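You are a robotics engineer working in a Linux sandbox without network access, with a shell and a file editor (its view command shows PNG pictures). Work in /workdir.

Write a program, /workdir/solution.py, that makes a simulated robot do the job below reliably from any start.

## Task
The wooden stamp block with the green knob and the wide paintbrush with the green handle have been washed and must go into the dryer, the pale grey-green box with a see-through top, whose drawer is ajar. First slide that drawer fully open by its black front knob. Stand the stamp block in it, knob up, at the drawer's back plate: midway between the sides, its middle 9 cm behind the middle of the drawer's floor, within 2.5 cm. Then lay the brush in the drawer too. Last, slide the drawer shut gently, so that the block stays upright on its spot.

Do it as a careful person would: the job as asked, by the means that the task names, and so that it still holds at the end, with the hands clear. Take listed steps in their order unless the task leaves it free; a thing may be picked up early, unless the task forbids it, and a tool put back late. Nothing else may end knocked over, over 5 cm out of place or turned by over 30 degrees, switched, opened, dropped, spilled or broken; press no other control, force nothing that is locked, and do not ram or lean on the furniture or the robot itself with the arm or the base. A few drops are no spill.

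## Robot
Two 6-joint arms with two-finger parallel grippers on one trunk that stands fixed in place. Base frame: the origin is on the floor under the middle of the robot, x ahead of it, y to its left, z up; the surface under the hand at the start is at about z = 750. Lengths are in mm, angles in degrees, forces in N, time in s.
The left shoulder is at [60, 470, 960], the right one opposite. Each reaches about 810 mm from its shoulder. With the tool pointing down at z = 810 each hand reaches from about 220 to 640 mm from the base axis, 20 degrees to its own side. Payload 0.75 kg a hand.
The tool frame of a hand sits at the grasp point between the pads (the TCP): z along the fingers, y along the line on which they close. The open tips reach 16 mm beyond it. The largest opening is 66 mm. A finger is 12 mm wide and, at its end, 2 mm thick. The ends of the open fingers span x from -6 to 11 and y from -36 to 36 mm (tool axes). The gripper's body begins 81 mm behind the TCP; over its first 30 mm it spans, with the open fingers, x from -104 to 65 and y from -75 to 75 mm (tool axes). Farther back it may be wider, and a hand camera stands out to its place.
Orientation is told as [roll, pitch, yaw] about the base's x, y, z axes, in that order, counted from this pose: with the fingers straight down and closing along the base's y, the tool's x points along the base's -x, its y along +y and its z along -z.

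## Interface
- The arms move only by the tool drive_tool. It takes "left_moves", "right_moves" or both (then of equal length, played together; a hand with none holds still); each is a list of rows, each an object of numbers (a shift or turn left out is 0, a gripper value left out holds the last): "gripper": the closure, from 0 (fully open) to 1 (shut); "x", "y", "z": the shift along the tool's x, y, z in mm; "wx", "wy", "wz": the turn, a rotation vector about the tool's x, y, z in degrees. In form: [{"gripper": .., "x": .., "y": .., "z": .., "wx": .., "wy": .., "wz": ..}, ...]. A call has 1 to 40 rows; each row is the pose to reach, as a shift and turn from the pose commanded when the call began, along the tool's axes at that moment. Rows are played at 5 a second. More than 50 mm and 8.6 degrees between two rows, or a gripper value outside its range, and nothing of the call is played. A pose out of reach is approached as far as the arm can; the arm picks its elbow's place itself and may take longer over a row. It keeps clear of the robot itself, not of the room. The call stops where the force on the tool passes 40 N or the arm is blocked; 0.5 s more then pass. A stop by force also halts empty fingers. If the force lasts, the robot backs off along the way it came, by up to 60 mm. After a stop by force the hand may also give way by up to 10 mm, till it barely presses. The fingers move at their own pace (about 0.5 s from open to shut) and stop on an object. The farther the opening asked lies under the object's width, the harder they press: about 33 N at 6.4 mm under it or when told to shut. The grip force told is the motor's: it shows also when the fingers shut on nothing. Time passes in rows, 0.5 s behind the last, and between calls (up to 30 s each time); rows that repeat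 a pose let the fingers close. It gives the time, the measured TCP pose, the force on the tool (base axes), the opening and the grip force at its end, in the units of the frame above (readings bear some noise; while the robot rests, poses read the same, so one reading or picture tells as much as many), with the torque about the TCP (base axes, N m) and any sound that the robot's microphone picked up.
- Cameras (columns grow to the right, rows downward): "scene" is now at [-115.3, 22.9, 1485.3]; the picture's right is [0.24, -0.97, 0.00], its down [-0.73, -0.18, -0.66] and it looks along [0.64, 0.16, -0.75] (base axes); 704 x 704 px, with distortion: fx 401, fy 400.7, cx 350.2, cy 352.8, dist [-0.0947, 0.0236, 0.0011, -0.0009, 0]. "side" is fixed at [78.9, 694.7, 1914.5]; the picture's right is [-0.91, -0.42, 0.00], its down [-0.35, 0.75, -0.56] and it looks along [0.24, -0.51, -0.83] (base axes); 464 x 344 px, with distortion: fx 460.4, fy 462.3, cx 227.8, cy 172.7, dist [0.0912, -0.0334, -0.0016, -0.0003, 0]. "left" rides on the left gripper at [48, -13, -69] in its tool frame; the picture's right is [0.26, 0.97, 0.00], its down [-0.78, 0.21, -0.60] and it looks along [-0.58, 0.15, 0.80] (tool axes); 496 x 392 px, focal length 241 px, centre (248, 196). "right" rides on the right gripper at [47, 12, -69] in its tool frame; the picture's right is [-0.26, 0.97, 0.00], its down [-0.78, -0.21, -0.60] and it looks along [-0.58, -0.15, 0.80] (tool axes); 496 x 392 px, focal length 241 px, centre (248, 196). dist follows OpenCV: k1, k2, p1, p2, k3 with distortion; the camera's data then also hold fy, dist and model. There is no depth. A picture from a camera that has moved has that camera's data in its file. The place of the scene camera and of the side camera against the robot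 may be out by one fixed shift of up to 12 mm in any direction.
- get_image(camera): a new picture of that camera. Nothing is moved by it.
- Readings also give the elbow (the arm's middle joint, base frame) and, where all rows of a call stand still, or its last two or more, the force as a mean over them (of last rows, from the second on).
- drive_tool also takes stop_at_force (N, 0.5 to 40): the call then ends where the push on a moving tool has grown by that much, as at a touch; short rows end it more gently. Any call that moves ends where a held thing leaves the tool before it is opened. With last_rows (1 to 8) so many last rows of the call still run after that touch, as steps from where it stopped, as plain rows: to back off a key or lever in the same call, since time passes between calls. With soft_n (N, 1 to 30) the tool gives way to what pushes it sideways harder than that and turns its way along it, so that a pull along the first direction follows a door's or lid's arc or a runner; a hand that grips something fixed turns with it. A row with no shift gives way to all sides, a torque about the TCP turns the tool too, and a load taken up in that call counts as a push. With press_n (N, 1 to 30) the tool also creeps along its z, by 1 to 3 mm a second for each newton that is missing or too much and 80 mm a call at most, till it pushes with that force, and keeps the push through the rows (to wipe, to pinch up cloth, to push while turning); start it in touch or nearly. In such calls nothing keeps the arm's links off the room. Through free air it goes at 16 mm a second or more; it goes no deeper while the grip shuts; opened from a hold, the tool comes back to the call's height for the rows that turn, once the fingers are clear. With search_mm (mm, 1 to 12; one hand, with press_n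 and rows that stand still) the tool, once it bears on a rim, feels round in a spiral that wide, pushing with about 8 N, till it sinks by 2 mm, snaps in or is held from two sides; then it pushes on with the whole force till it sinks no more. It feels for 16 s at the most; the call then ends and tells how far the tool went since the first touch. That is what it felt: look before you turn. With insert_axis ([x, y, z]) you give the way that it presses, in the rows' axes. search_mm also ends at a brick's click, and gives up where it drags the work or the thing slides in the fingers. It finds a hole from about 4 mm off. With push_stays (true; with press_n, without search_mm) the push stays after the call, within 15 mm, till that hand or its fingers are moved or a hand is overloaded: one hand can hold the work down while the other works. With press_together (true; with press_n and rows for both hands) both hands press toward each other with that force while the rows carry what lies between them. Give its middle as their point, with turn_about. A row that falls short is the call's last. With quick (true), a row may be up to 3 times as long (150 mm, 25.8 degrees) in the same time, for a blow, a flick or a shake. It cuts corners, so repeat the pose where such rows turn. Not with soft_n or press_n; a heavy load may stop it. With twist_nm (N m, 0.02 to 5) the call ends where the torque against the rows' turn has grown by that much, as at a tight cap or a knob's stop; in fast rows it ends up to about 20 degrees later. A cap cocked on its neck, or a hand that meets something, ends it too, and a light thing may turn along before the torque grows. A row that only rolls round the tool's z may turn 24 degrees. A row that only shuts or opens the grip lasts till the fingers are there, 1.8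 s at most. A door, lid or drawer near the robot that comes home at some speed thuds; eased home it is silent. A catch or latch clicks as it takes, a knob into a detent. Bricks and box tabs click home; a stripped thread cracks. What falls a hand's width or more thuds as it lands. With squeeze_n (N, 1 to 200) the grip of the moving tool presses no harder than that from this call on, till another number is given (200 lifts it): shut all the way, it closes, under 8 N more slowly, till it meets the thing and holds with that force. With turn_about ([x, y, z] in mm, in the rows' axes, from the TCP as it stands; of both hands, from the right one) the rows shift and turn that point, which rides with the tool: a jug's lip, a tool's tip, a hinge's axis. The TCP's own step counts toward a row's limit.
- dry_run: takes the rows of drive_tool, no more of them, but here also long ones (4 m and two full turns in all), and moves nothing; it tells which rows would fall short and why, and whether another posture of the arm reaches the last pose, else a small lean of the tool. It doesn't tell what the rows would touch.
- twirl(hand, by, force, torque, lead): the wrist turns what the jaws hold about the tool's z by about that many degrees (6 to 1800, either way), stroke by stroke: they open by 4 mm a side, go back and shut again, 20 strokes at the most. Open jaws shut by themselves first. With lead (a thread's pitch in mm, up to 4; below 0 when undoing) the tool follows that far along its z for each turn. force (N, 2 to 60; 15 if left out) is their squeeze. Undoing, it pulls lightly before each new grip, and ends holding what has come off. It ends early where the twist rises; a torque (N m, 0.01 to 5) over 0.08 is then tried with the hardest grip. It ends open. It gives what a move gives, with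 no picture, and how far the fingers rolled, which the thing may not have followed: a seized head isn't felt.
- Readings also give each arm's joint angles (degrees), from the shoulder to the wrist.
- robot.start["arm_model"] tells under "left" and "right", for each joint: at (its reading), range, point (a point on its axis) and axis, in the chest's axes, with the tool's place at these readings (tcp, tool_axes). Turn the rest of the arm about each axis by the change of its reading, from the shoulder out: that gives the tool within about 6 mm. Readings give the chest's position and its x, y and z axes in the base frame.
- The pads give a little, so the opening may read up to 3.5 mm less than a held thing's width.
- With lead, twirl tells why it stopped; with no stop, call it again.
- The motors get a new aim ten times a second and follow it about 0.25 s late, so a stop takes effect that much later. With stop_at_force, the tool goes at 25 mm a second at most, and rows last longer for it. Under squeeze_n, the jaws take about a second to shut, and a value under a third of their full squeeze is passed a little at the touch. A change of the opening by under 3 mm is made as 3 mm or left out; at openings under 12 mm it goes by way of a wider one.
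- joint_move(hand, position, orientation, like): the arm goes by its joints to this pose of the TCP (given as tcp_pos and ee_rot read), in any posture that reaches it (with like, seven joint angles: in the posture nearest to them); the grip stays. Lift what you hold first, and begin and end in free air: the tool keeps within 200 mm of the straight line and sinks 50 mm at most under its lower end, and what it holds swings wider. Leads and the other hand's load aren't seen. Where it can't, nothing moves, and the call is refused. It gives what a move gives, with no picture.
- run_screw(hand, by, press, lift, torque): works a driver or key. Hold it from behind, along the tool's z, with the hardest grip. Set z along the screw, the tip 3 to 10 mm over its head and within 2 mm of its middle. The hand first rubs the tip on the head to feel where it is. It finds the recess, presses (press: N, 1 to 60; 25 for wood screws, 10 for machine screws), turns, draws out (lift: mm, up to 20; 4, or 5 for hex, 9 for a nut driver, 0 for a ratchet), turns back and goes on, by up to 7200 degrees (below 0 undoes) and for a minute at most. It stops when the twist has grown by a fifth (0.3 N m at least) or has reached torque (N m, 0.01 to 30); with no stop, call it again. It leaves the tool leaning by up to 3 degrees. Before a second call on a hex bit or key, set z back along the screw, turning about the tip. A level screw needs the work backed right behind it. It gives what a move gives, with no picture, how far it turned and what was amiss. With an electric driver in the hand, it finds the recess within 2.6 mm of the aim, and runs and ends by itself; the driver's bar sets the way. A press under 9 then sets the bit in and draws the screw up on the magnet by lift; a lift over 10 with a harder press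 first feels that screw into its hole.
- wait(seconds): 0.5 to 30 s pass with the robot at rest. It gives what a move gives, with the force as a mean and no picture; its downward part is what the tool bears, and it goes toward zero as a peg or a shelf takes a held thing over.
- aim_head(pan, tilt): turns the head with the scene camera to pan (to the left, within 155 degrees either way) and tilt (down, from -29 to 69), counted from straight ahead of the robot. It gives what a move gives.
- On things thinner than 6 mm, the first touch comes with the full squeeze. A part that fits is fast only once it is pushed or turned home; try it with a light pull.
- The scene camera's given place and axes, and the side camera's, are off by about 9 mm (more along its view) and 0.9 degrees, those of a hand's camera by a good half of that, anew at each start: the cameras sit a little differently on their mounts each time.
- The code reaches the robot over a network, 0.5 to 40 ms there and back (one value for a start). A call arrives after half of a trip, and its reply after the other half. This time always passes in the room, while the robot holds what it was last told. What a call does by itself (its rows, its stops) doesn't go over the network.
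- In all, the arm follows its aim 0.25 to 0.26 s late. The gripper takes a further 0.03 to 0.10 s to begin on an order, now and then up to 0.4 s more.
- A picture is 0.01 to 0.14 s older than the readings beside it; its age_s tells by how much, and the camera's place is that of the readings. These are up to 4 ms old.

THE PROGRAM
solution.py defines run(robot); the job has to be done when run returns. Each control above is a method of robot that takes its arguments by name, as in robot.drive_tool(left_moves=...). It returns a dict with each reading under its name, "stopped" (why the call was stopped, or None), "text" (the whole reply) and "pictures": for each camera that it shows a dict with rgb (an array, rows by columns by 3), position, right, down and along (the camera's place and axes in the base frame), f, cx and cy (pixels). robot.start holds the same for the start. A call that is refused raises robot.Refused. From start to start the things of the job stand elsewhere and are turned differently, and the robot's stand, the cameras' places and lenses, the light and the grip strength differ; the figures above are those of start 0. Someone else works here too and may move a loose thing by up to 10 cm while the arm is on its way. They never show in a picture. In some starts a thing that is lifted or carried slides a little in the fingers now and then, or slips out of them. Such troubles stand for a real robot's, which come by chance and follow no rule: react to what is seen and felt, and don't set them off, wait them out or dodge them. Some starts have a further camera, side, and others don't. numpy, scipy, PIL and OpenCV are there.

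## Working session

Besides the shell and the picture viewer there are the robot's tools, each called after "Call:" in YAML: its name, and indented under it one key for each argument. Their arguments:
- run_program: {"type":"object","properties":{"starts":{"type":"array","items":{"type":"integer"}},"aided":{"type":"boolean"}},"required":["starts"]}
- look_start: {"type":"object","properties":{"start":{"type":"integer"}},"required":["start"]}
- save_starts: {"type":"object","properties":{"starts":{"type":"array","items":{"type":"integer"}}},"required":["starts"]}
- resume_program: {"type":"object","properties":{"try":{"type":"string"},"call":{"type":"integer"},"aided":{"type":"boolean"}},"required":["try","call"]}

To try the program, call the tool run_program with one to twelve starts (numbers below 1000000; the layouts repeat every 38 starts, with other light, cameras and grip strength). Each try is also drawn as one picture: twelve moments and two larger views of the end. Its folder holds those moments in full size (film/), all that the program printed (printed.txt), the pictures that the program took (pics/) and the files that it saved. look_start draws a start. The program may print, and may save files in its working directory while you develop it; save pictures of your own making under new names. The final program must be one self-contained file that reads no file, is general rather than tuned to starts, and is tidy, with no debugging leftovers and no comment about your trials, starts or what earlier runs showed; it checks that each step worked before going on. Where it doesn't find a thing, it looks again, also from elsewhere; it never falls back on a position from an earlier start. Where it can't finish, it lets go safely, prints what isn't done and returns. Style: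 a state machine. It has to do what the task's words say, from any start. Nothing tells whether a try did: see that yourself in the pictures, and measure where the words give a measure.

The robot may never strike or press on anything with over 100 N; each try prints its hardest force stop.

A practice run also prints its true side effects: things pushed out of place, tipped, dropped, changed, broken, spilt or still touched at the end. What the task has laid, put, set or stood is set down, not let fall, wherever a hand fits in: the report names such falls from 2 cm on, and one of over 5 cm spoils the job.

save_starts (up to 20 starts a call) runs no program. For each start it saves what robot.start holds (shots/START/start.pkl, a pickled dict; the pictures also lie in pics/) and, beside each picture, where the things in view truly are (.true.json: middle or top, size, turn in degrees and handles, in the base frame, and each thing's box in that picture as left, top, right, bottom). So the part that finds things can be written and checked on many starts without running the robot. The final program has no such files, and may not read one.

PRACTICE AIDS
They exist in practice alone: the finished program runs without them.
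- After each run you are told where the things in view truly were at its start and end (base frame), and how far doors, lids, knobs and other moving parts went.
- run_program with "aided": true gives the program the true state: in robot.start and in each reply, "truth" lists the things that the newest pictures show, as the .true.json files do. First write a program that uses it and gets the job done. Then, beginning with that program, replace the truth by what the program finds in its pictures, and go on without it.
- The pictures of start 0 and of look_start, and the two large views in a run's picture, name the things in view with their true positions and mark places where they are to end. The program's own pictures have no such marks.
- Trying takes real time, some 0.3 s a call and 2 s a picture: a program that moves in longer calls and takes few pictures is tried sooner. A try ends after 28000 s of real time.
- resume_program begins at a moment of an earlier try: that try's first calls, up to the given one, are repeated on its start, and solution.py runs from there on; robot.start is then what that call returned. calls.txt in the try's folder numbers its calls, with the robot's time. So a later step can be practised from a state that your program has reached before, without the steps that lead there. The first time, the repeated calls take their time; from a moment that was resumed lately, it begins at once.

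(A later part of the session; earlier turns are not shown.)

```bash
cd /workdir && cat src/g_job.py; cat dev/trace.py dev/grade.py dev/lib.py dev/sp.py dev/tr.sh dev/m.py dev/plan.py dev/ed.py; ls runs
```

```text
# ---------------------------------------------------------------- the job

class State(enum.Enum):
    FIND_DRYER = "find the dryer"
    CLEAR_WAY = "clear the drawer's way"
    OPEN_DRAWER = "slide the drawer open"
    STAND_STAMP = "stand the stamp at the back plate"
    LAY_BRUSH = "lay the brush in the drawer"
    SHUT_DRAWER = "slide the drawer shut"
    WITHDRAW = "take the hands clear"
    PICK_UP = "pick a thing up"
    SET_DOWN = "set a thing down"
    RECOVER = "get clear after a setback"
    GIVE_UP = "let go"
    END = "end"


STEPS = list(State)[:7]
MOST_VISITS = 14


class Job:
    """The state machine. Each state has a method of its name, which gives the next state.

    The task's steps look first and act on what they see, so they can be entered again and
    again: picking up, setting down and recovering all lead back to the step in hand.
    """

    def __init__(self, robot):
        self.robot, self.bench = robot, Bench(robot)
        self.step, self.move = State.FIND_DRYER, None

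    def run(self):
        state, visits = self.step, dict.fromkeys(State, 0)
        while state is not State.END:
            visits[state] += 1
            if state in STEPS:
                self.step = state
            if visits[state] > MOST_VISITS:
                state = State.GIVE_UP
            try:
                state = getattr(self, state.name.lower())()
            except (Setback, self.robot.Refused) as trouble:
                print(f"Could not {state.value}: {trouble}")
                state = State.END if state is State.GIVE_UP else State.RECOVER

    # ---- the task's steps

    def find_dryer(self):
        bench = self.bench
        for arm in bench.arms.values():
            bench.park(arm)
        sighting = next(filter(None, map(search_dryer, bench.head_views())), None)
        if not sighting:
            raise Setback("the head does not see it")
        bench.survey.add(sighting)
        bench.opening = sighting.opening
        bench.main = min(bench.arms.values(),
                         key=lambda arm: np.linalg.norm(arm.shoulder - bench.dryer[:3, 3]))
        sighting.view.pose = bench.survey.camera(sighting.view)
        for shape in (STAMP, BRUSH):
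            for grade, pose in bench.sightings(sighting.view, shape)[:1]:
                if grade > 0.3:
                    bench.poses[shape] = pose
        return State.CLEAR_WAY

    def clear_way(self):
        bench = self.bench
        for shape in (BRUSH, STAMP):
            if bench.in_drawers_way(shape, bench.find(shape), 8):
                self.move = bench.plan_aside(shape)[1]
                if not self.move:
                    raise Setback(f"no hand can take the {shape.name} out of the way")
                return State.PICK_UP
        return State.OPEN_DRAWER

    def open_drawer(self):
        self.slide_drawer(DRAWER_TRAVEL)
        return State.STAND_STAMP

    def stand_stamp(self):
        return self.stow(STAMP) or State.LAY_BRUSH

    def lay_brush(self):
        return self.stow(BRUSH) or State.SHUT_DRAWER

    def shut_drawer(self):
        if self.bench.opening > DRAWER_TRAVEL - 10:
            self.bench.find(STAMP)
            if not self.bench.in_place(STAMP):
                return State.STAND_STAMP
        self.slide_drawer(0)
        return State.WITHDRAW

    def withdraw(self):
        for arm in self.bench.arms.values():
            self.bench.park(arm)
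        print("Done: the stamp stands at the back plate, the brush lies by it, the drawer is shut.")
        return State.END

    def stow(self, shape):
        """Sends for a thing unless it is seen in its place, in the fully open drawer."""
        bench = self.bench
        bench.face_knob(bench.knob_hold(bench.opening))
        if bench.opening < DRAWER_TRAVEL - 5:
            return State.OPEN_DRAWER
        bench.find(shape)
        if bench.in_place(shape):
            return None
        self.move = bench.plan(shape)
        return State.PICK_UP

    def slide_drawer(self, opening):
        bench, arm = self.bench, self.bench.main
        hold = bench.knob_hold(opening)
        bench.face_knob(hold)
        if abs(bench.opening - opening) < 2.5:
            return
        way, hand = np.sign(opening - bench.opening), bench.on_knob(bench.opening) @ hold
        arm.grip(DRAWER_KNOB.width + JAW_MARGIN)
        arm.line(hand @ shift(z=-LAST_LOOK), 16)
        arm.line(hand, 8)
        arm.settle(hand)
        arm.grip(0, 4)
        if not 14 < arm.width < 29:
            raise Setback(f"the jaws are {arm.width:.0f} mm apart, so they missed the knob")
        hold = inverse(bench.on_knob(bench.opening)) @ arm.pose
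        try:
            if way * (opening - bench.opening) > 25:
                arm.line(bench.on_knob(opening - way * 20) @ hold, 10)
            arm.line(bench.on_knob(opening - way * 3) @ hold, 3)
            arm.feel([bench.on_knob(opening + way * past) @ hold for past in (0, 2, 4, 6)])
        finally:
            bench.shift_drawer(KNOB[0] - bench.local((arm.pose @ inverse(hold))[:3, 3])[0])
        arm.relax()
        arm.grip(DRAWER_KNOB.width + JAW_MARGIN)
        bench.back_off(arm)
        bench.measure_opening()
        if abs(bench.opening - opening) > 3:
            raise Setback(f"it stands {bench.opening:.0f} mm open")

    # ---- moving a thing

    def confirm(self, arm, shape):
        """Checks that a thing still lies where it was, and gives its pose as seen from here."""
        before = self.bench.poses[shape]
        if not self.bench.spot(self.bench.look(arm), shape, [before]):
            raise Setback(f"the {shape.name} is no longer there")
        pose = self.bench.poses[shape]
        if not alike(before, pose):
            raise Setback(f"the {shape.name} has moved")
        if standing(pose):
            pose[:3, :3] = before[:3, :3]
        return pose

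    def pick_up(self):
        bench, move = self.bench, self.move
        arm, shape = move.arm, move.shape
        bench.take_turn(arm)
        bench.travel(arm, bench.poses[shape] @ move.grasp @ shift(z=-STAND_OFF))
        arm.line(self.confirm(arm, shape) @ move.grasp @ shift(z=-LAST_LOOK), 12)
        pose = self.confirm(arm, shape)
        hand, step = pose @ move.grasp, way_out(shape, pose, bench.boxes(shape))
        arm.grip(shape.width + JAW_MARGIN)
        if standing(pose):
            arm.line(hand, 8)
            arm.settle(hand)
        else:
            arm.line(raised(hand, 14), 8)
            arm.settle(raised(hand, 14))
            self.touch_down(arm, hand)
        reached = arm.pose
        arm.grip(0, 4)
        if not shape.width - 7 < arm.width < shape.width + 4:
            raise Setback(f"the jaws are {arm.width:.0f} mm apart, so they missed the {shape.name}")
        if standing(pose):
            move.grasp = inverse(pose) @ reached @ shift(y=apply(inverse(reached), pose[:3, 3])[1])
        move.grasp, bench.held = as_carried(shape, move.grasp), move
        del bench.poses[shape]
        if step.any():
            arm.line(shift(*step) @ raised(reached, 4), 6)
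        arm.line(shift(*step) @ raised(reached, HOVER), 14)
        return State.SET_DOWN

    def set_down(self):
        bench, move = self.bench, self.move
        arm, shape = move.arm, move.shape
        step = way_out(shape, move.goal, bench.boxes())
        bench.look(arm)
        bench.travel(arm, shift(*step) @ raised(move.goal @ move.grasp, HOVER), 25)
        bench.look(arm)
        hand = move.goal @ move.grasp
        arm.line(shift(*step) @ raised(hand, 24), 12)
        arm.settle(shift(*step) @ raised(hand, 24))
        arm.line(raised(hand, 8), 5)
        self.touch_down(arm, hand)
        arm.relax()
        bench.look(arm)
        arm.grip(shape.width + JAW_MARGIN, 4)
        bench.held, bench.poses[shape] = None, move.goal
        bench.back_off(arm)
        return self.step

    def touch_down(self, arm, hand):
        """Lowers the hand till it, or what it holds, bears on the surface under it."""
        top = arm.pose[2, 3] - hand[2, 3]
        arm.feel([raised(hand, height) for height in np.arange(top - 3, -12, -3)])

    # ---- when a step has failed

    def recover(self):
        bench, move = self.bench, self.bench.held
        if move and move.arm.width > move.shape.width - 7:
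            move.arm.line(raised(move.arm.pose, 25), 8)
            return State.SET_DOWN
        if move:
            under = move.arm.pose @ inverse(move.grasp)
            bench.held, bench.poses[move.shape] = None, raised(under, DESK_Z + 30 - under[2, 3])
        for arm in bench.arms.values():
            if arm.width < FULL_OPENING - 4:
                arm.grip(min(max(arm.width + 12, 34), 46))
                bench.back_off(arm)
        return self.step

    def give_up(self):
        print("Not done: " + "; ".join(step.value for step in STEPS[STEPS.index(self.step):]) + ".")
        return State.END


def run(robot):
    Job(robot).run()
import pickle, time as _time, traceback
LOG, TRACE, CUR = [], [], dict(state="", reply={}, n=0)
np.set_printoptions(precision=1, suppress=True, linewidth=200)


def trace(*a):
    TRACE.append("%6.1f c%-3d %-11s " % (CUR["reply"].get("time", 0), CUR["n"], CUR["state"]) + " ".join(str(x) for x in a))


class Proxy:
    def __init__(s, r): s.r = r; s.start = r.start; s.Refused = r.Refused
    def __getattr__(s, k):
        f = getattr(s.r, k)
        def g(**kw):
            CUR["n"] += 1
            rep = f(**kw)
            CUR["reply"] = {**CUR["reply"], **rep}
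            if k == "drive_tool":
                h = "left" if "left_moves" in kw else "right"
                rows = kw[h + "_moves"]
                extra = {a: b for a, b in rep.items() if not a.startswith(("left_", "right_", "chest", "head")) and a not in ("time", "text", "pictures", "truth", "stops so far") and not a.startswith("stopped in") and "joints allow" not in a and b}
                trace(" ", h[0], len(rows), "g%.2f" % rows[-1]["gripper"] if "gripper" in rows[-1] else "", np.array(rep[h + "_tcp_pos"]), "F", np.array(rep[h + "_ft_force"]), "w", rep[h + "_width"], rep[h + "_grip_force"], extra or "")
            elif k != "get_image":
                trace(" ", k, rep["stopped"] or "")
            return rep
        return g


def _wrap(cls, name, before=None, after=None):
    f = getattr(cls, name)
    def g(self, *a, **k):
        if before: before(self, *a, **k)
        t = _time.process_time()
        r = f(self, *a, **k)
        if after: after(self, r, _time.process_time() - t, *a, **k)
        return r
    setattr(cls, name, g)


def _state(n):
    def b(self): CUR["state"] = n; trace("ENTER")
    return b


for _s in State:
    if _s is not State.END: _wrap(Job, _s.name.lower(), _state(_s.name))


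def _looked(self, v, dt, arm=None):
    LOG.append(dict(view=v, tag="%d %s" % (len(LOG), CUR["state"]), truth=CUR["reply"].get("truth"), opening=self.opening, pic=CUR["reply"]["pictures"][arm.side if arm else "scene"],
                    held=self.held and (self.held.shape.name, self.held.grasp.copy()), poses={k.name: p.copy() for k, p in self.poses.items()}, hand=arm and arm.pose))
    trace("look", len(LOG) - 1, arm.side if arm else "scene")


def _d(b, p):
    q = inverse(b.dryer) @ p
    return "%s up%.2f hx%.0f hz%.0f" % (q[:3, 3], q[2, 2], heading(q[:3, 0]), heading(q[:3, 2]))


_wrap(Bench, "look", after=_looked)
_wrap(Bench, "spot", after=lambda b, r, dt, v, sh, e: trace("spot", sh.name, r and _d(b, b.poses[sh]), r and b.poses[sh][:3, 3]))
_wrap(Bench, "sightings", after=lambda b, r, dt, v, sh, *e: trace("   grades", [round(float(g), 2) for g, p in r[:4]]))
_wrap(Bench, "shift_drawer", after=lambda b, r, dt, o: trace("opening %.1f" % o))
_wrap(Bench, "plan_direct", after=lambda b, r, dt, sh: trace("direct %.1f %.0fs" % (r[0], dt), r[1] and _d(b, r[1].goal)))
_wrap(Bench, "plan_aside", after=lambda b, r, dt, sh: trace("aside %.1f %.0fs" % (r[0], dt), r[1] and (r[1].arm.side, _d(b, r[1].goal))))
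_wrap(Bench, "calibrate", after=lambda b, r, dt, arm: trace("calibrated", arm.offsets, "opening %.1f" % b.opening, b.dryer[:3, 3], "%.1f" % heading(b.dryer[:3, 0])))
_wrap(Arm, "line", after=lambda a, r, dt, t, *x: trace("   line err", a.pose[:3, 3] - t[:3, 3], gap(t, a.pose)[3:]))
MOVES = []
_wrap(Arm, "follow", before=lambda a, path: MOVES.append(dict(side=a.side, state=CUR["state"], read0=a.read.copy(), aim0=a.aim.copy(), path=np.array(path) - a.offsets, width=a.width)),
      after=lambda a, r, dt, path: MOVES[-1].update(read=a.read.copy(), aim=a.aim.copy()))
_print = print


def print(*a):
    trace("PRINT", *a); _print(*[str(x)[:150] for x in a])


def run(robot):
    job = Job(Proxy(robot))
    try:
        job.run()
    except Exception:
        TRACE.append(traceback.format_exc()); _print(traceback.format_exc()[-600:])
    sv, out = job.bench.survey, []
    for e in LOG:
        v = e.pop("view")
        out.append(dict(e, side=v.arm and v.arm.side, read=getattr(v, "read", None), width=getattr(v, "width", None), mount=v.arm and v.arm.mount, pose=sv.camera(v)))
    pickle.dump(dict(views=out, moves=MOVES, values=sv.values, dryer=sv.dryer()), open("log.pkl", "wb"))
    open("trace.txt", "w").write("\n".join(TRACE) + "\n")
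"""grade.py: right/wrong grades on logged hand views taken before a thing was moved"""
from lib import *
import functools, multiprocessing as mp
def cases(runs):
    for run in runs:
        G,V=logviews(run); s=int(run.split('start')[1])%38; T=truth(s); M=G['dryer']@inverse(true_dryer(T))
        c=T['rubber stamp']; P={STAMP:M@shift(*c['centre'][:2],750)@turn('z',c['yaw']+90)@STAMP.rests[0]}
        c=T['wide brush']; P[BRUSH]=M@shift(*c['centre'][:2],750)@turn('z',c['yaw'])@shift(16)@BRUSH.rests[0]
        seen=[]
        for i,(v,e) in enumerate(zip(V,G['views'])):
            if not v.arm or e['held'] or i<6: continue
            if any(np.linalg.norm(gap(v.pose,q))<8 for q in seen): continue
            seen.append(v.pose)
            for sh in (STAMP,BRUSH):
                known=[P[sh]]+[x['poses'][sh.name] for x in G['views'][i:i+2] if sh.name in x['poses'] and (run,sh.name)!=('009_start12','stamp')]
                yield run,i,sh.name,known,v,e['opening'],G['dryer']
def one(c):
    run,i,name,known,v,op,D=c; sh=STAMP if name=='stamp' else BRUSH
    b=Bench.__new__(Bench); b.opening=op; b.survey=types.SimpleNamespace(dryer=lambda:D)
    q=v.project(apply(known[-1],sh.ring_points)); vis=v.shows(q).mean()
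    f=b.sightings(v,sh,known[-1:] if vis>.5 else [])
    right=[(g,p) for g,p in f if any(alike(k,p) for k in known)]; wrong=[g for g,p in f if not any(alike(k,p) for k in known)]
    return run,i,name,vis,np.linalg.norm(v.pose[:3,3]-known[-1][:3,3]),right[0][0] if right else 0,wrong[0] if wrong else 0
if __name__=='__main__':
    if os.environ.get('P'): exec(os.environ['P'],S.__dict__)
    runs=sys.argv[1:] or ['007_start0','007_start15','009_start6','009_start12','009_start2','009_start35','009_start27']
    with mp.Pool(2) as p: R=p.map(one,list(cases(runs)),4)
    for name in ('stamp','brush'):
        r=[x for x in R if x[2]==name]; good=[x for x in r if x[3]>.9 and x[4]<270]
        print(name,len(good),'right',np.percentile([x[5] for x in good],[0,5,10,25,50,75]),'wrong',np.percentile([x[6] for x in r],[50,75,90,95,100]))
        print('  low:',[f"{x[0]}:{x[1]} {x[5]:.2f}/{x[6]:.2f}" for x in sorted(good,key=lambda x:x[5]-x[6])[:7]])
        print('  high wrong:',[f"{x[0]}:{x[1]} {x[5]:.2f}/{x[6]:.2f} d{x[4]:.0f}" for x in sorted(r,key=lambda x:-x[6])[:6]])
import glob,sys,types,pickle,os
import numpy as np, cv2
sys.path.insert(0,'/workdir')
np.set_printoptions(precision=2,suppress=True,linewidth=200)
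S=types.ModuleType('S'); sys.modules['S']=S
for p in sorted(glob.glob('/workdir/src/*.py')):
    exec(compile(open(p).read(),p,'exec'),S.__dict__)
globals().update({k:v for k,v in S.__dict__.items() if not k.startswith('__')})
from mont import mont,load
from geo import truth
class FakeRobot:
    class Refused(Exception): pass
    def __init__(s,start): s.start=start
def true_dryer(T):
    d=T['dryer drawer'];a=-np.array(d['axis'],float);a/=np.linalg.norm(a)
    o=np.array(d['handles'][0])+a*(27+d['now'])-[0,0,58]
    return shift(*o)@turn('z',heading(a))
def mkview(e):
    v=View(e['pic']); v.pose=e['pose']; v.tag=e['tag']; v.truth=e['truth']
    if e['side']:
        v.arm=types.SimpleNamespace(side=e['side'],mount=e['mount']); v.width=e['width']; v.read=e['read']; v.hide_fingers()
    return v
def logviews(run):
    G=pickle.load(open(f'/workdir/runs/{run}/log.pkl','rb')); return G,[mkview(e) for e in G['views']]
def plane(v,o,ax,ay,xr,yr,k=6):
    X,Y=np.meshgrid(np.arange(*xr,1/k),np.arange(*yr,1/k)); P=np.array(o)+X[...,None]*ax+Y[...,None]*np.array(ay)
    q=v.project(P).astype(np.float32); im=cv2.remap(v.rgb,q[...,0],q[...,1],cv2.INTER_CUBIC)
    im=np.clip(im*1.5,0,255).astype(np.uint8)
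    for x in range(int(np.ceil(xr[0]/10)*10),xr[1],10): im[::4,int((x-xr[0])*k)]=(255,255,0) if x==0 else (255,255,255)
    for y in range(int(np.ceil(yr[0]/10)*10),yr[1],10): im[int((y-yr[0])*k),::4]=(255,255,0) if y==0 else (255,255,255)
    return im[::-1].copy()
def overlay(v,shape,pose,size=400,mask=None):
    q=v.project(apply(pose,shape.ring_points)); c=(q.reshape(-1,2).min(0)+q.reshape(-1,2).max(0))/2; h=max(np.ptp(q.reshape(-1,2),axis=0).max()*.65,22)+8
    k=size/2/h; A=np.array([[k,0,size/2-k*c[0]],[0,k,size/2-k*c[1]]])
    im=np.clip(cv2.warpAffine(v.rgb,A,(size,size),flags=cv2.INTER_CUBIC)*1.4,0,255).astype(np.uint8)
    m=cv2.warpAffine((green_mask(v) if mask is None else mask).astype(np.uint8),A,(size,size),flags=cv2.INTER_NEAREST)
    cv2.drawContours(im,cv2.findContours(m,cv2.RETR_LIST,cv2.CHAIN_APPROX_NONE)[0],-1,(0,255,0),1)
    s=np.zeros((size,size),np.uint8)
    for pr in zip(q,q[1:]): cv2.fillConvexPoly(s,cv2.convexHull((np.vstack(pr)*k+A[:,2]).round().astype(np.int32)),1)
    cv2.drawContours(im,cv2.findContours(s,cv2.RETR_LIST,cv2.CHAIN_APPROX_NONE)[0],-1,(255,0,255),1)
    if shape is STAMP:
        b=v.project(apply(pose,box_points(*STAMP.boxes[0],np.inf)))*k+A[:,2]
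        cv2.polylines(im,[cv2.convexHull(b.round().astype(np.int32))],True,(0,255,255),1)
    return im
def scatter(pts,title,w=380,h=260,yr=None):
    """pts: (x,y,colour)"""
    im=np.full((h,w,3),255,np.uint8)
    if not pts: return im
    X=np.array([p[0] for p in pts]);Y=np.array([p[1] for p in pts]); x0,x1=X.min()-1e-6,X.max()+1e-6; y0,y1=yr or (Y.min()-.05,Y.max()+.05)
    fx=lambda x:int(35+(x-x0)/(x1-x0)*(w-45)); fy=lambda y:int(h-18-(y-y0)/(y1-y0)*(h-36))
    st=10**np.floor(np.log10((y1-y0)/2)); st*=5 if (y1-y0)/st>14 else 2 if (y1-y0)/st>8 else 1
    for y in np.arange(np.ceil(y0/st)*st,y1,st): cv2.line(im,(35,fy(y)),(w,fy(y)),(220,220,220),1); cv2.putText(im,'%.1f'%y,(0,fy(y)+4),0,.38,(0,0,0),1)
    for x in np.linspace(x0,x1,5): cv2.putText(im,'%.0f'%x,(fx(x)-12,h-4),0,.38,(0,0,0),1)
    for x,y,c in pts: cv2.circle(im,(fx(x),fy(y)),2,c,-1)
    cv2.putText(im,title,(40,12),0,.42,(0,0,0),1); return im
"""sp.py RUN:index:s|b ...: shows what the finder makes of logged views"""
from lib import *
import functools
L=functools.cache(logviews); ims=[];lab=[]
for a in sys.argv[1:]:
    run,i,k=a.split(':'); G,V=L(run); v=V[int(i)]; e=G['views'][int(i)]; sh=STAMP if k=='s' else BRUSH
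    b=types.SimpleNamespace(dryer=G['dryer'],opening=e['opening'],local=lambda p:apply(inverse(G['dryer']),p))
    f=spot_things(v,sh,lambda p:Bench.level_at(b,p)); print(a,[(round(g,2),b.local(p[:3,3]).round(),round(heading(p[:3,2]))) for g,p in f[:3]])
    ims.append(cv2.resize(v.rgb,(380,300))); lab.append(a)
    ims.append(overlay(v,sh,f[0][1],300) if f else cv2.resize(green_mask(v).astype(np.uint8)[...,None].repeat(3,2)*255,(380,300))); lab.append('%.2f'%f[0][0] if f else '-')
mont(ims,4,'/workdir/v/a.png',1,lab)
#!/bin/bash
# tr.sh RUN [from call] [to call]: short trace; with a range, the full one
if [ -z "$2" ]; then grep -E "PRINT|opening|spot|direct|aside|calibrated|heard|Trace|Error|held" /workdir/runs/$1/trace.txt | cut -c1-170
else awk -v a=$2 -v b=$3 '{n=substr($2,2)+0; if(n>=a&&n<=b)print}' /workdir/runs/$1/trace.txt | cut -c1-${4:-260}; fi
"""m.py RUN [indices]: montage of logged views"""
from lib import *
G,V=logviews(sys.argv[1]); idx=[int(a) for a in sys.argv[2:]] or range(len(V))
ims=[cv2.resize(V[i].rgb,(496,392)) if V[i].arm is None else V[i].rgb[::-1,::-1].copy() for i in idx]
n=len(ims); mont(ims,5 if n>12 else 4 if n>6 else 3,'/workdir/v/a.png',0.6 if n>12 else 0.75 if n>6 else 1,[V[i].tag for i in idx])
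from lib import *
import time
def bench(s):
    st=load(s);T=truth(s);D=true_dryer(T); R=FakeRobot(st); b=Bench(R)
    b.survey.origin=D; b.survey.sightings=[1]; b.main=b.arms['left']; b.opening=50.
    c=T['rubber stamp']; b.poses[STAMP]=shift(*c['centre'][:2],750)@turn('z',c['yaw']+90)@STAMP.rests[0]
    c=T['wide brush']; b.poses[BRUSH]=shift(*c['centre'][:2],750)@turn('z',c['yaw'])@shift(16)@BRUSH.rests[0]
    b.park=lambda a:None; v=View(st['pictures']['scene']); b.look=lambda a=None:v
    return b
def desc(b,m):
    h=inverse(b.dryer)@m.goal@m.grasp; g=inverse(b.dryer)@m.goal
    return f"{m.arm.side[0]}->{g[:2,3].round()} tilt {np.degrees(np.arccos(-h[2,2])):.0f}/{np.degrees(np.arcsin(h[2,1])):.0f} hd {heading(-h[:3,0]):.0f}"
def kd(h): return f"lean {np.degrees(np.arcsin(h[0,2])):.0f} roll {np.degrees(np.arcsin(h[2,1])):.0f}"
if __name__=='__main__':
  for s in map(int,sys.argv[1:]) if len(sys.argv)>1 else range(38):
    b=bench(s); t=time.time(); o=f'{s:2}'
    try:
        for sh in (BRUSH,STAMP):
            if b.in_drawers_way(sh,b.poses[sh],8):
                c,m=b.plan_aside(sh); o+=f' ASIDE {sh.name} {c:.1f} {desc(b,m)};'; b.poses[sh]=m.goal
        o+=' open '+kd(b.knob_hold(205)); b.opening=205.
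        for sh in (STAMP,BRUSH):
            for k in range(3):
                c=b.plan_direct(sh)[0]; m=b.plan(sh); o+=f' | {sh.name} {c:.1f} {desc(b,m)}'; b.poses[sh]=m.goal
                if b.in_place(sh): break
        o+=' | shut '+kd(b.knob_hold(0))
    except Setback as e: o+=' !!! '+str(e)
    print(o,'%.0fs'%(time.time()-t),flush=True)
def edit(p,pairs):
    p='/workdir/src/'+p; s=open(p).read()
    for a,b in pairs:
        if isinstance(a,tuple):
            i=s.index(a[0]); j=s.index(a[1],i) if a[1] else len(s); s=s[:i]+b+s[j:]
        else:
            assert s.count(a)==1,(p,a,s.count(a)); s=s.replace(a,b)
    open(p,'w').write(s)
003_start0
004_start0
004_start16
004_start36
004_start6
005_start0
006_start0
007_start0
007_start15
007_start2
007_start6
008_start2
009_start0
009_start12
009_start2
009_start27
009_start35
009_start6
```

```bash
cd /workdir/dev && time python3 grade.py && python3 sp.py 009_start12:35:s 009_start12:39:s 007_start0:28:s 007_start0:36:s 009_start6:13:s 009_start2:7:b 009_start27:7:b 009_start35:7:b
```

```text
stamp 44 right [0.   0.   0.26 0.91 0.96 0.97] wrong [0.54 0.64 0.82 0.93 0.99]
  low: ['009_start2:19 0.00/0.97', '009_start2:21 0.00/0.97', '009_start2:53 0.00/0.96', '009_start2:22 0.00/0.93', '009_start12:10 0.05/0.00', '007_start0:70 0.96/0.85', '009_start6:13 0.76/0.60']
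  high wrong: ['009_start2:31 0.00/0.99 d439', '009_start2:34 0.00/0.99 d461', '009_start2:19 0.00/0.97 d221', '009_start2:21 0.00/0.97 d152', '009_start2:53 0.00/0.96 d219', '009_start27:7 0.99/0.93 d308']
brush 33 right [0.   0.   0.   0.66 0.9  0.92] wrong [0.53 0.84 0.87 0.88 0.91]
  low: ['007_start0:24 0.00/0.84', '007_start0:23 0.00/0.81', '007_start0:28 0.00/0.00', '007_start0:36 0.00/0.00', '007_start15:38 0.00/0.00', '009_start35:42 0.00/0.00', '009_start27:33 0.00/0.00']
  high wrong: ['009_start27:7 0.94/0.91 d333', '007_start0:13 0.00/0.91 d281', '009_start2:46 0.95/0.90 d243', '009_start2:36 0.95/0.89 d165', '009_start2:29 0.93/0.89 d236', '009_start2:40 0.94/0.88 d163']
009_start12:35:s [(np.float64(0.77), array([-336.,  -19.,   56.]), 0), (np.float64(0.77), array([-336.,  -19.,   56.]), 0), (np.float64(0.55), array([-360.,    5.,   12.]), 178)]
009_start12:39:s [(np.float64(0.76), array([-336.,  -19.,   56.]), 0), (np.float64(0.75), array([-335.,  -19.,   56.]), 0), (np.float64(0.56), array([-369.,    5.,   11.]), 180)]
007_start0:28:s [(np.float64(0.46), array([-375., -188.,   12.]), 12), (np.float64(0.45), array([-388., -189.,   11.]), 175), (np.float64(0.43), array([-395., -193.,   12.]), -177)]
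007_start0:36:s [(np.float64(0.51), array([-389., -189.,   11.]), 174), (np.float64(0.5), array([-377., -189.,   12.]), 11), (np.float64(0.48), array([-377., -189.,   11.]), 9)]
009_start6:13:s [(np.float64(0.76), array([-325.,  -10.,   56.]), 0), (np.float64(0.6), array([-384.,  -15.,   11.]), 156), (np.float64(0.49), array([-391.,  -15.,   12.]), 159)]
009_start2:7:b [(np.float64(0.16), array([-260.,    4.,    6.]), 135), (np.float64(0.11), array([-237.,  -37.,    6.]), -57)]
009_start27:7:b [(np.float64(0.94), array([-395.,   22.,    6.]), -38), (np.float64(0.91), array([-404.,   93.,    6.]), 142), (np.float64(0.48), array([-318.,   -4.,    6.]), 156)]
009_start35:7:b [(np.float64(0.91), array([-153., -102.,    6.]), -117), (np.float64(0.9), array([-122.,  -37.,    6.]), 65), (np.float64(0.57), array([-356., -777.,    6.]), 56)]
real	0m21.484s
user	0m38.174s
sys	0m1.903s
```

View /workdir/v/a.png

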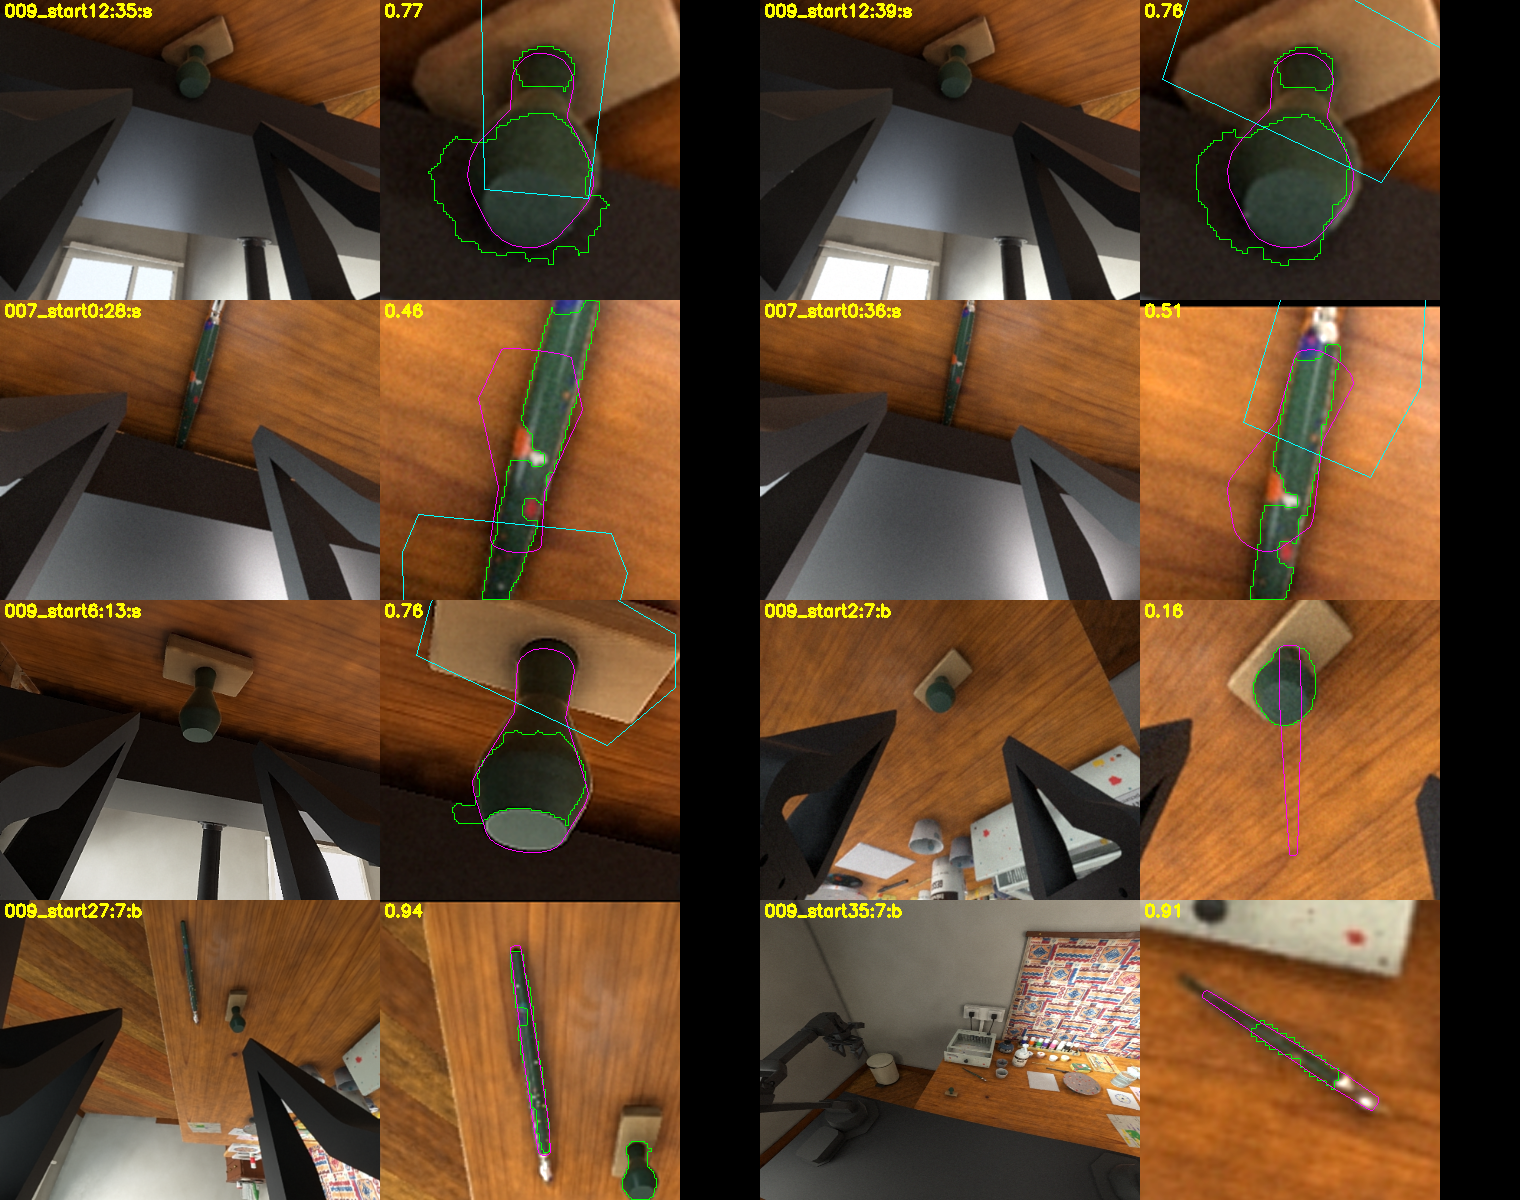

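```bash
cd /workdir && bash dev/tr.sh 009_start2 | cut -c1-150 | awk 'NR>0' | head -70
```

```text
  37.1 c15  CLEAR_WAY   calibrated [-1.4 -0.1 -0.3  6.6  0.9  0. ] opening 49.4 [666.6 121.4 750. ] -0.7
  44.9 c17  CLEAR_WAY   spot brush [-394.6 -299.     5.5] up0.02 hx98 hz98 [ 268.1 -172.5  755.5]
  48.1 c19  CLEAR_WAY   spot stamp [-282.5   29.1   55.5] up1.00 hx179 hz0 [384.5 154.2 805.5]
  52.5 c21  OPEN_DRAWER opening 48.9
  71.2 c33  OPEN_DRAWER opening 205.5
  76.9 c38  OPEN_DRAWER opening 206.5
  78.7 c40  STAND_STAMP opening 205.8
  80.7 c42  STAND_STAMP spot stamp [-282.5   26.4   55.5] up1.00 hx179 hz0 [384.5 151.5 805.5]
  80.7 c42  STAND_STAMP direct 13.3 1s [-19.    0.   72.5] up1.00 hx168 hz0
  89.1 c44  STAND_STAMP aside 12.5 7s ('left', '[-340.    30.    55.5] up1.00 hx30 hz0')
  99.1 c46  PICK_UP     spot stamp [-285.1   24.6   55.5] up1.00 hx179 hz0 [381.9 149.7 805.5]
 100.8 c48  PICK_UP     spot stamp [-285.2   25.2   55.5] up1.00 hx177 hz0 [381.7 150.2 805.5]
 130.8 c68  STAND_STAMP opening 207.3
 133.7 c70  STAND_STAMP spot stamp [-27.5   0.3  72.5] up1.00 hx164 hz0 [639.1 122.  822.5]
 133.7 c70  STAND_STAMP direct 11.7 0s [-19.    0.   72.5] up1.00 hx168 hz0
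 141.8 c72  STAND_STAMP aside 17.3 6s ('left', '[-370.     0.    55.5] up1.00 hx90 hz0')
 150.6 c74  PICK_UP     spot stamp [-27.5  -0.1  72.5] up1.00 hx169 hz0 [639.1 121.7 822.5]
 152.3 c76  PICK_UP     spot stamp [-29.7   0.1  72.5] up1.00 hx168 hz0 [636.9 121.9 822.5]
 179.2 c98  STAND_STAMP opening 206.5
 182.1 c100 STAND_STAMP spot stamp [-18.3  -3.3  72.5] up1.00 hx171 hz0 [648.2 118.3 822.5]
 185.4 c102 LAY_BRUSH   opening 207.3
 188.9 c104 LAY_BRUSH   spot brush [-393.8 -298.2    5.5] up0.02 hx97 hz97 [ 269.  -171.6  755.5]
 188.9 c104 LAY_BRUSH   direct inf 0s None
 197.7 c106 LAY_BRUSH   aside 6.5 4s ('right', '[-370.  -210.     5.8] up0.02 hx90 hz90')
 223.1 c116 PICK_UP     calibrated [-0.  -0.9  0.9  0.2 -0.7 -3.4] opening 204.3 [673.1 134.  749.8] -0.3
 230.1 c118 PICK_UP     spot brush [-392.8 -295.9    5.7] up0.02 hx98 hz98 [ 278.9 -160.1  755.5]
 230.1 c118 PICK_UP     PRINT Could not pick a thing up: the brush has moved
 240.0 c121 LAY_BRUSH   opening 202.3
 243.3 c123 LAY_BRUSH   spot brush [-389.9 -302.3    5.8] up0.02 hx97 hz97 [ 281.8 -166.5  755.6]
 243.3 c123 LAY_BRUSH   direct 26.2 0s [-113.    16.    22.8] up0.02 hx90 hz90
 252.2 c125 LAY_BRUSH   aside 6.6 4s ('right', '[-370.  -210.     5.8] up0.02 hx90 hz90')
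 259.9 c127 PICK_UP     spot brush [-393.3 -295.     5.8] up0.02 hx99 hz99 [ 278.5 -159.2  755.6]
 261.6 c129 PICK_UP     spot brush [-392.9 -294.4    5.8] up0.02 hx98 hz98 [ 278.9 -158.6  755.6]
 296.8 c154 LAY_BRUSH   opening 204.3
 300.3 c156 LAY_BRUSH   spot brush [-368.5 -216.6    5.8] up0.02 hx89 hz89 [303.7 -80.9 755.6]
 300.3 c156 LAY_BRUSH   direct 4.6 0s [-113.    16.    22.8] up0.02 hx90 hz90
 308.3 c158 PICK_UP     spot brush [-368.3 -212.5    5.8] up0.02 hx91 hz91 [303.8 -76.8 755.6]
 309.9 c160 PICK_UP     spot brush [-368.  -212.6    5.8] up0.02 hx90 hz90 [304.1 -77.  755.6]
 345.2 c185 LAY_BRUSH   opening 201.9
 348.1 c187 LAY_BRUSH   spot brush [-109.4   16.1   22.8] up0.02 hx90 hz90 [563.7 150.6 772.6]
 349.6 c189 SHUT_DRAWER spot stamp [-9.1 -4.6 72.5] up1.00 hx174 hz0 [664.  129.4 822.3]
 355.2 c191 SHUT_DRAWER opening 199.7
 372.4 c199 SHUT_DRAWER   l 3  [644.3 115.3 812.4] F [-16.6  10.9   9.2] w 20.5 22.9 {'heard': 'click'}
 372.4 c199 SHUT_DRAWER opening 0.1
 378.0 c204 SHUT_DRAWER opening -0.4
 383.4 c205 WITHDRAW    PRINT Done: the stamp stands at the back plate, the brush lies by it, the drawer is shut.
```

```bash
cd /workdir && bash dev/tr.sh 009_start35 | cut -c1-150 | head -24
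```

```text
  37.9 c15  CLEAR_WAY   calibrated [ 0.3  0.2 -0.4 -1.3  0.6 -1.7] opening 49.4 [673.3 136.2 750.6] -0.0
  43.9 c17  CLEAR_WAY   spot brush [-142.2  -78.7    5.1] up0.02 hx-118 hz-118 [531.1  57.5 755.6]
  50.5 c19  CLEAR_WAY   aside 20.4 4s ('left', '[-400.  -150.     5.8] up0.02 hx90 hz90')
  58.9 c21  PICK_UP     spot brush [-142.6  -78.9    5.1] up0.02 hx-118 hz-118 [530.7  57.3 755.6]
  60.6 c23  PICK_UP     spot brush [-142.2  -79.5    5.1] up0.02 hx-118 hz-118 [531.2  56.7 755.6]
  95.6 c48  CLEAR_WAY   spot brush [-397.5 -154.6    5.8] up0.02 hx90 hz90 [275.8 -18.3 756.4]
  98.1 c50  CLEAR_WAY   spot stamp [-323.6   15.4   54.8] up1.00 hx178 hz0 [349.7 151.7 805.3]
 101.6 c52  OPEN_DRAWER opening 46.7
 116.9 c60  OPEN_DRAWER opening 202.3
 122.4 c65  OPEN_DRAWER opening 203.0
 124.3 c67  STAND_STAMP opening 203.4
 126.1 c69  STAND_STAMP spot stamp [-324.1   14.9   55.5] up1.00 hx177 hz0 [349.2 151.1 806.1]
 126.1 c69  STAND_STAMP direct 12.5 1s [-19.    0.   72.5] up1.00 hx168 hz0
 135.0 c71  STAND_STAMP aside 11.5 7s ('left', '[-370.     0.    55.5] up1.00 hx90 hz0')
 145.5 c73  PICK_UP     spot stamp [-323.9   15.3   55.5] up1.00 hx179 hz0 [349.5 151.6 806.1]
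 147.4 c75  PICK_UP     spot stamp [-325.5   15.2   55.5] up1.00 hx177 hz0 [347.9 151.5 806.1]
 178.4 c95  STAND_STAMP opening 201.8
 181.3 c97  STAND_STAMP spot stamp [-13.9   5.2  72.5] up1.00 hx179 hz0 [659.4 141.4 823.1]
 184.7 c99  LAY_BRUSH   opening 202.5
 187.9 c101 LAY_BRUSH   spot brush [-398.2 -152.     5.8] up0.02 hx90 hz90 [275.1 -15.8 756.4]
 187.9 c101 LAY_BRUSH   direct 4.4 0s [-113.    16.    22.8] up0.02 hx90 hz90
 192.9 c103 PICK_UP     spot brush [-398.3 -153.9    5.8] up0.02 hx90 hz90 [275.  -17.6 756.4]
 194.6 c105 PICK_UP     spot brush [-398.6 -152.9    5.8] up0.02 hx90 hz90 [274.7 -16.6 756.4]
 203.3 c113 PICK_UP     PRINT Could not pick a thing up: the left arm stopped: stopped in row 1 (left hand): the force on the tool passed its limit at
```

```bash
cd /workdir && bash dev/tr.sh 009_start35 104 135 170; bash dev/tr.sh 009_start35 23 34 170
```

```text
 194.6 c104 PICK_UP       l 5  [275.7  28.6 800.8] F [-5.7 13.1  4.4] w 65.9 0.1 
 194.6 c104 PICK_UP        line err [-0.1  0.8 -1.4] [-0.2  0.   0.1]
 194.6 c105 PICK_UP     look 30 left
 194.6 c105 PICK_UP        grades [0.5, 0.5, 0.21]
 194.6 c105 PICK_UP     spot brush [-398.6 -152.9    5.8] up0.02 hx90 hz90 [274.7 -16.6 756.4]
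 196.1 c106 PICK_UP       l 3 g0.52 [275.1  27.8 800.7] F [-6.8 11.7  4.4] w 31.8 0.0 
 197.6 c107 PICK_UP       l 5  [276.7  15.7 778.7] F [-7.3 14.   4.5] w 31.8 0.0 
 197.6 c107 PICK_UP        line err [ 1.1  0.  -2.1] [ 0.1 -0.   0.2]
 198.6 c108 PICK_UP       l 2  [275.6  14.3 775.8] F [-0.3  2.7  5.8] w 31.8 0.0 
 198.6 c108 PICK_UP        line err [-0.5 -1.4  0.1] [-0.   0.2  0.3]
 199.5 c109 PICK_UP       l 2  [276.7  15.7 772.8] F [ 2.1 -5.1  6.1] w 31.8 0.1 
 199.5 c109 PICK_UP        line err [ 0.5 -0.3  0.2] [ 0.   0.3 -0.1]
 200.5 c110 PICK_UP       l 2  [275.9  17.5 768.6] F [-3.5  8.4  6.5] w 31.8 0.0 
 200.5 c110 PICK_UP        line err [-0.2  1.2 -0.6] [ 0.  -0.3 -0.2]
 201.4 c111 PICK_UP       l 2  [276.2  16.4 768.8] F [-6.4 13.8 10.9] w 32.2 0.4 
 201.4 c111 PICK_UP        line err [0.  0.9 1.8] [ 0.1 -0.2  0.5]
 202.6 c112 PICK_UP       l 3  [277.   15.  768.8] F [-8.6 20.2 17.8] w 32.6 1.4 
 202.6 c112 PICK_UP        line err [ 1.1 -0.8  5. ] [0.1 0.3 0.5]
 203.3 c113 PICK_UP       l 4 g1.00 [274.9  12.6 768.8] F [ 0.7 -2.7 -1.2] w 29.2 0.0 {'stopped': 'stopped in row 1 (left hand): the force on the tool passed its limit at
 203.3 c113 PICK_UP     PRINT Could not pick a thing up: the left arm stopped: stopped in row 1 (left hand): the force on the tool passed its limit at 40 N (the readings 
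 203.3 c113 RECOVER     ENTER
 204.5 c114 RECOVER       l 3 g0.38 [274.7  13.2 768.6] F [ 1.3 -1.6 -1. ] w 41.1 0.0 
 206.6 c115 RECOVER       l 8  [274.4  36.3 848.6] F [  7.9 -14.4  -6.5] w 41.1 0.0 
 206.6 c115 RECOVER        line err [ 0.3 -2.3  9.4] [0.4 1.  0.3]
 207.9 c116 RECOVER       l 3 g0.00 [274.   37.1 848.6] F [  7.3 -12.3  -6.7] w 65.9 0.1 
 207.9 c116 LAY_BRUSH   ENTER
 209.0 c117 LAY_BRUSH     joint_move 
 214.2 c118 LAY_BRUSH     l 23  [422.4 136.6 878.2] F [-10.6  12.4   0.5] w 65.9 0.1 
 214.2 c119 LAY_BRUSH   look 31 left
 214.2 c119 LAY_BRUSH   opening 202.8
 217.2 c120 LAY_BRUSH     l 11  [233.9 -36.3 863. ] F [-5.2 21.5 -0.9] w 65.9 0.0 
 217.2 c121 LAY_BRUSH   look 32 left
 217.2 c121 LAY_BRUSH      grades [0.95, 0.95, 0.64]
 217.2 c121 LAY_BRUSH   spot brush [-401.  -155.5    5.8] up0.02 hx90 hz90 [272.3 -19.2 756.4]
 217.2 c121 LAY_BRUSH   direct 4.4 0s [-113.    16.    22.8] up0.02 hx90 hz90
 217.2 c121 PICK_UP     ENTER
 222.2 c122 PICK_UP       l 19  [273.4  37.6 837.3] F [  8.1 -14.9  -4.2] w 65.9 0.1 
 222.2 c123 PICK_UP     look 33 left
 222.2 c123 PICK_UP        grades [0.54, 0.5, 0.21]
 222.2 c123 PICK_UP     spot brush [-401.8 -157.9    5.8] up0.02 hx90 hz90 [271.5 -21.6 756.4]
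 223.8 c124 PICK_UP       l 5  [272.   24.3 801. ] F [-7.6 12.4  6.1] w 65.9 0.0 
 223.8 c124 PICK_UP        line err [-0.7  0.5 -1.3] [-0.2 -0.2  0.2]
 223.8 c125 PICK_UP     look 34 left
 223.8 c125 PICK_UP        grades [0.58, 0.57, 0.3]
 223.8 c125 PICK_UP     spot brush [-402.7 -156.3    5.8] up0.02 hx89 hz89 [270.6 -20.  756.4]
 225.3 c126 PICK_UP       l 3 g0.52 [271.9  21.7 801.4] F [-6.1  8.5  3.8] w 31.8 0.1 
 226.9 c127 PICK_UP       l 5  [272.1  12.5 778.7] F [-7.4 12.2  5. ] w 31.8 0.0 
 226.9 c127 PICK_UP        line err [ 0.2  0.1 -2.1] [0.1 0.  0.3]
 227.8 c128 PICK_UP       l 2  [272.5  10.7 777. ] F [-4.3  9.6  4.9] w 31.8 0.1 
 227.8 c128 PICK_UP        line err [ 0.9 -1.2  1.4] [ 0.1  0.  -0. ]
 228.9 c129 PICK_UP       l 3  [271.8  11.3 773. ] F [ 2.4 -3.1  5.4] w 31.8 0.0 
 228.9 c129 PICK_UP        line err [-0.5 -1.3  1. ] [ 0.   0.3 -0.1]
 230.1 c130 PICK_UP       l 3  [271.9  12.3 768.5] F [ 0.  -1.8  6.4] w 31.8 0.3 
 230.1 c130 PICK_UP        line err [-0.1 -0.1 -0.5] [0.  0.2 0.5]
 231.2 c131 PICK_UP       l 2  [272.2  12.2 768.5] F [-7.6 13.2 10.3] w 32.6 1.6 
 231.2 c131 PICK_UP        line err [0.1 0.1 1.8] [ 0.2 -0.1  0.3]
 232.4 c132 PICK_UP       l 3  [273.   12.  768.8] F [-8.7 19.7 18. ] w 32.9 2.5 
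 232.4 c132 PICK_UP        line err [ 0.7 -0.6  5.3] [0.  0.3 0.5]
 234.1 c133 PICK_UP       l 4 g1.00 [272.7   8.5 768.6] F [-7.5 13.4 14.2] w 10.7 23.0 
 236.3 c134 PICK_UP       l 8  [272.8  11.  839.9] F [-0.1  2.  -9.2] w 10.7 23.3 
 236.3 c134 PICK_UP        line err [0.7 0.2 0.4] [ 0.2 -0.   0. ]
 236.3 c134 SET_DOWN    ENTER
 236.3 c135 SET_DOWN    look 35 left
  60.6 c23  PICK_UP     look 9 left
  60.6 c23  PICK_UP        grades [0.92, 0.92, 0.57]
  60.6 c23  PICK_UP     spot brush [-142.2  -79.5    5.1] up0.02 hx-118 hz-118 [531.2  56.7 755.6]
  62.1 c24  PICK_UP       l 3 g0.52 [522.   66.  800.6] F [-13.3  10.1   1.6] w 31.8 0.1 
  63.5 c25  PICK_UP       l 4  [529.1  61.5 777.6] F [-22.3  20.3   2.5] w 31.8 0.1 
  63.5 c25  PICK_UP        line err [-0.6  1.2 -5. ] [-0.4 -0.1 -0. ]
  64.4 c26  PICK_UP       l 2  [529.6  61.2 779.6] F [10.  -9.1 -3.3] w 31.8 0.0 
  64.4 c26  PICK_UP        line err [ 0.4  0.4 -1.9] [-0.3 -0.1  0.3]
  65.4 c27  PICK_UP       l 2  [528.7  61.1 775.4] F [ 20.1 -17.7  -3.6] w 31.8 0.0 
  65.4 c27  PICK_UP        line err [-1.4  0.3 -1.9] [-0.2 -0.   0.4]
  66.3 c28  PICK_UP       l 2  [530.   59.7 776.5] F [-10.9   7.6   1.3] w 31.8 0.0 
  66.3 c28  PICK_UP        line err [ 0.2 -1.2  2.1] [ 0.4  0.2 -0.1]
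  67.5 c29  PICK_UP       l 3  [530.6  59.9 772.9] F [-19.   16.4   4.1] w 31.8 0.1 
  67.5 c29  PICK_UP        line err [ 1.4 -0.5  2. ] [ 0.3  0.  -0.2]
  69.0 c30  PICK_UP       l 4 g1.00 [531.   60.3 772.4] F [-8.3  7.   3.3] w 10.7 22.7 
  71.1 c31  PICK_UP       l 8  [529.9  59.3 844.1] F [-2.3  2.9 -8.8] w 10.7 22.7 
  71.1 c31  PICK_UP        line err [-1.  -0.8  1.2] [-0.   0.1 -0. ]
  71.1 c31  SET_DOWN    ENTER
  71.1 c32  SET_DOWN    look 10 left
  79.0 c33  SET_DOWN      l 36  [275.3 -17.4 839. ] F [  9.9 -22.5  -4. ] w 10.7 23.1 
  80.1 c34  SET_DOWN      l 3  [271.8 -18.6 839.6] F [  9.2 -18.8  -5.9] w 10.7 22.7 
```

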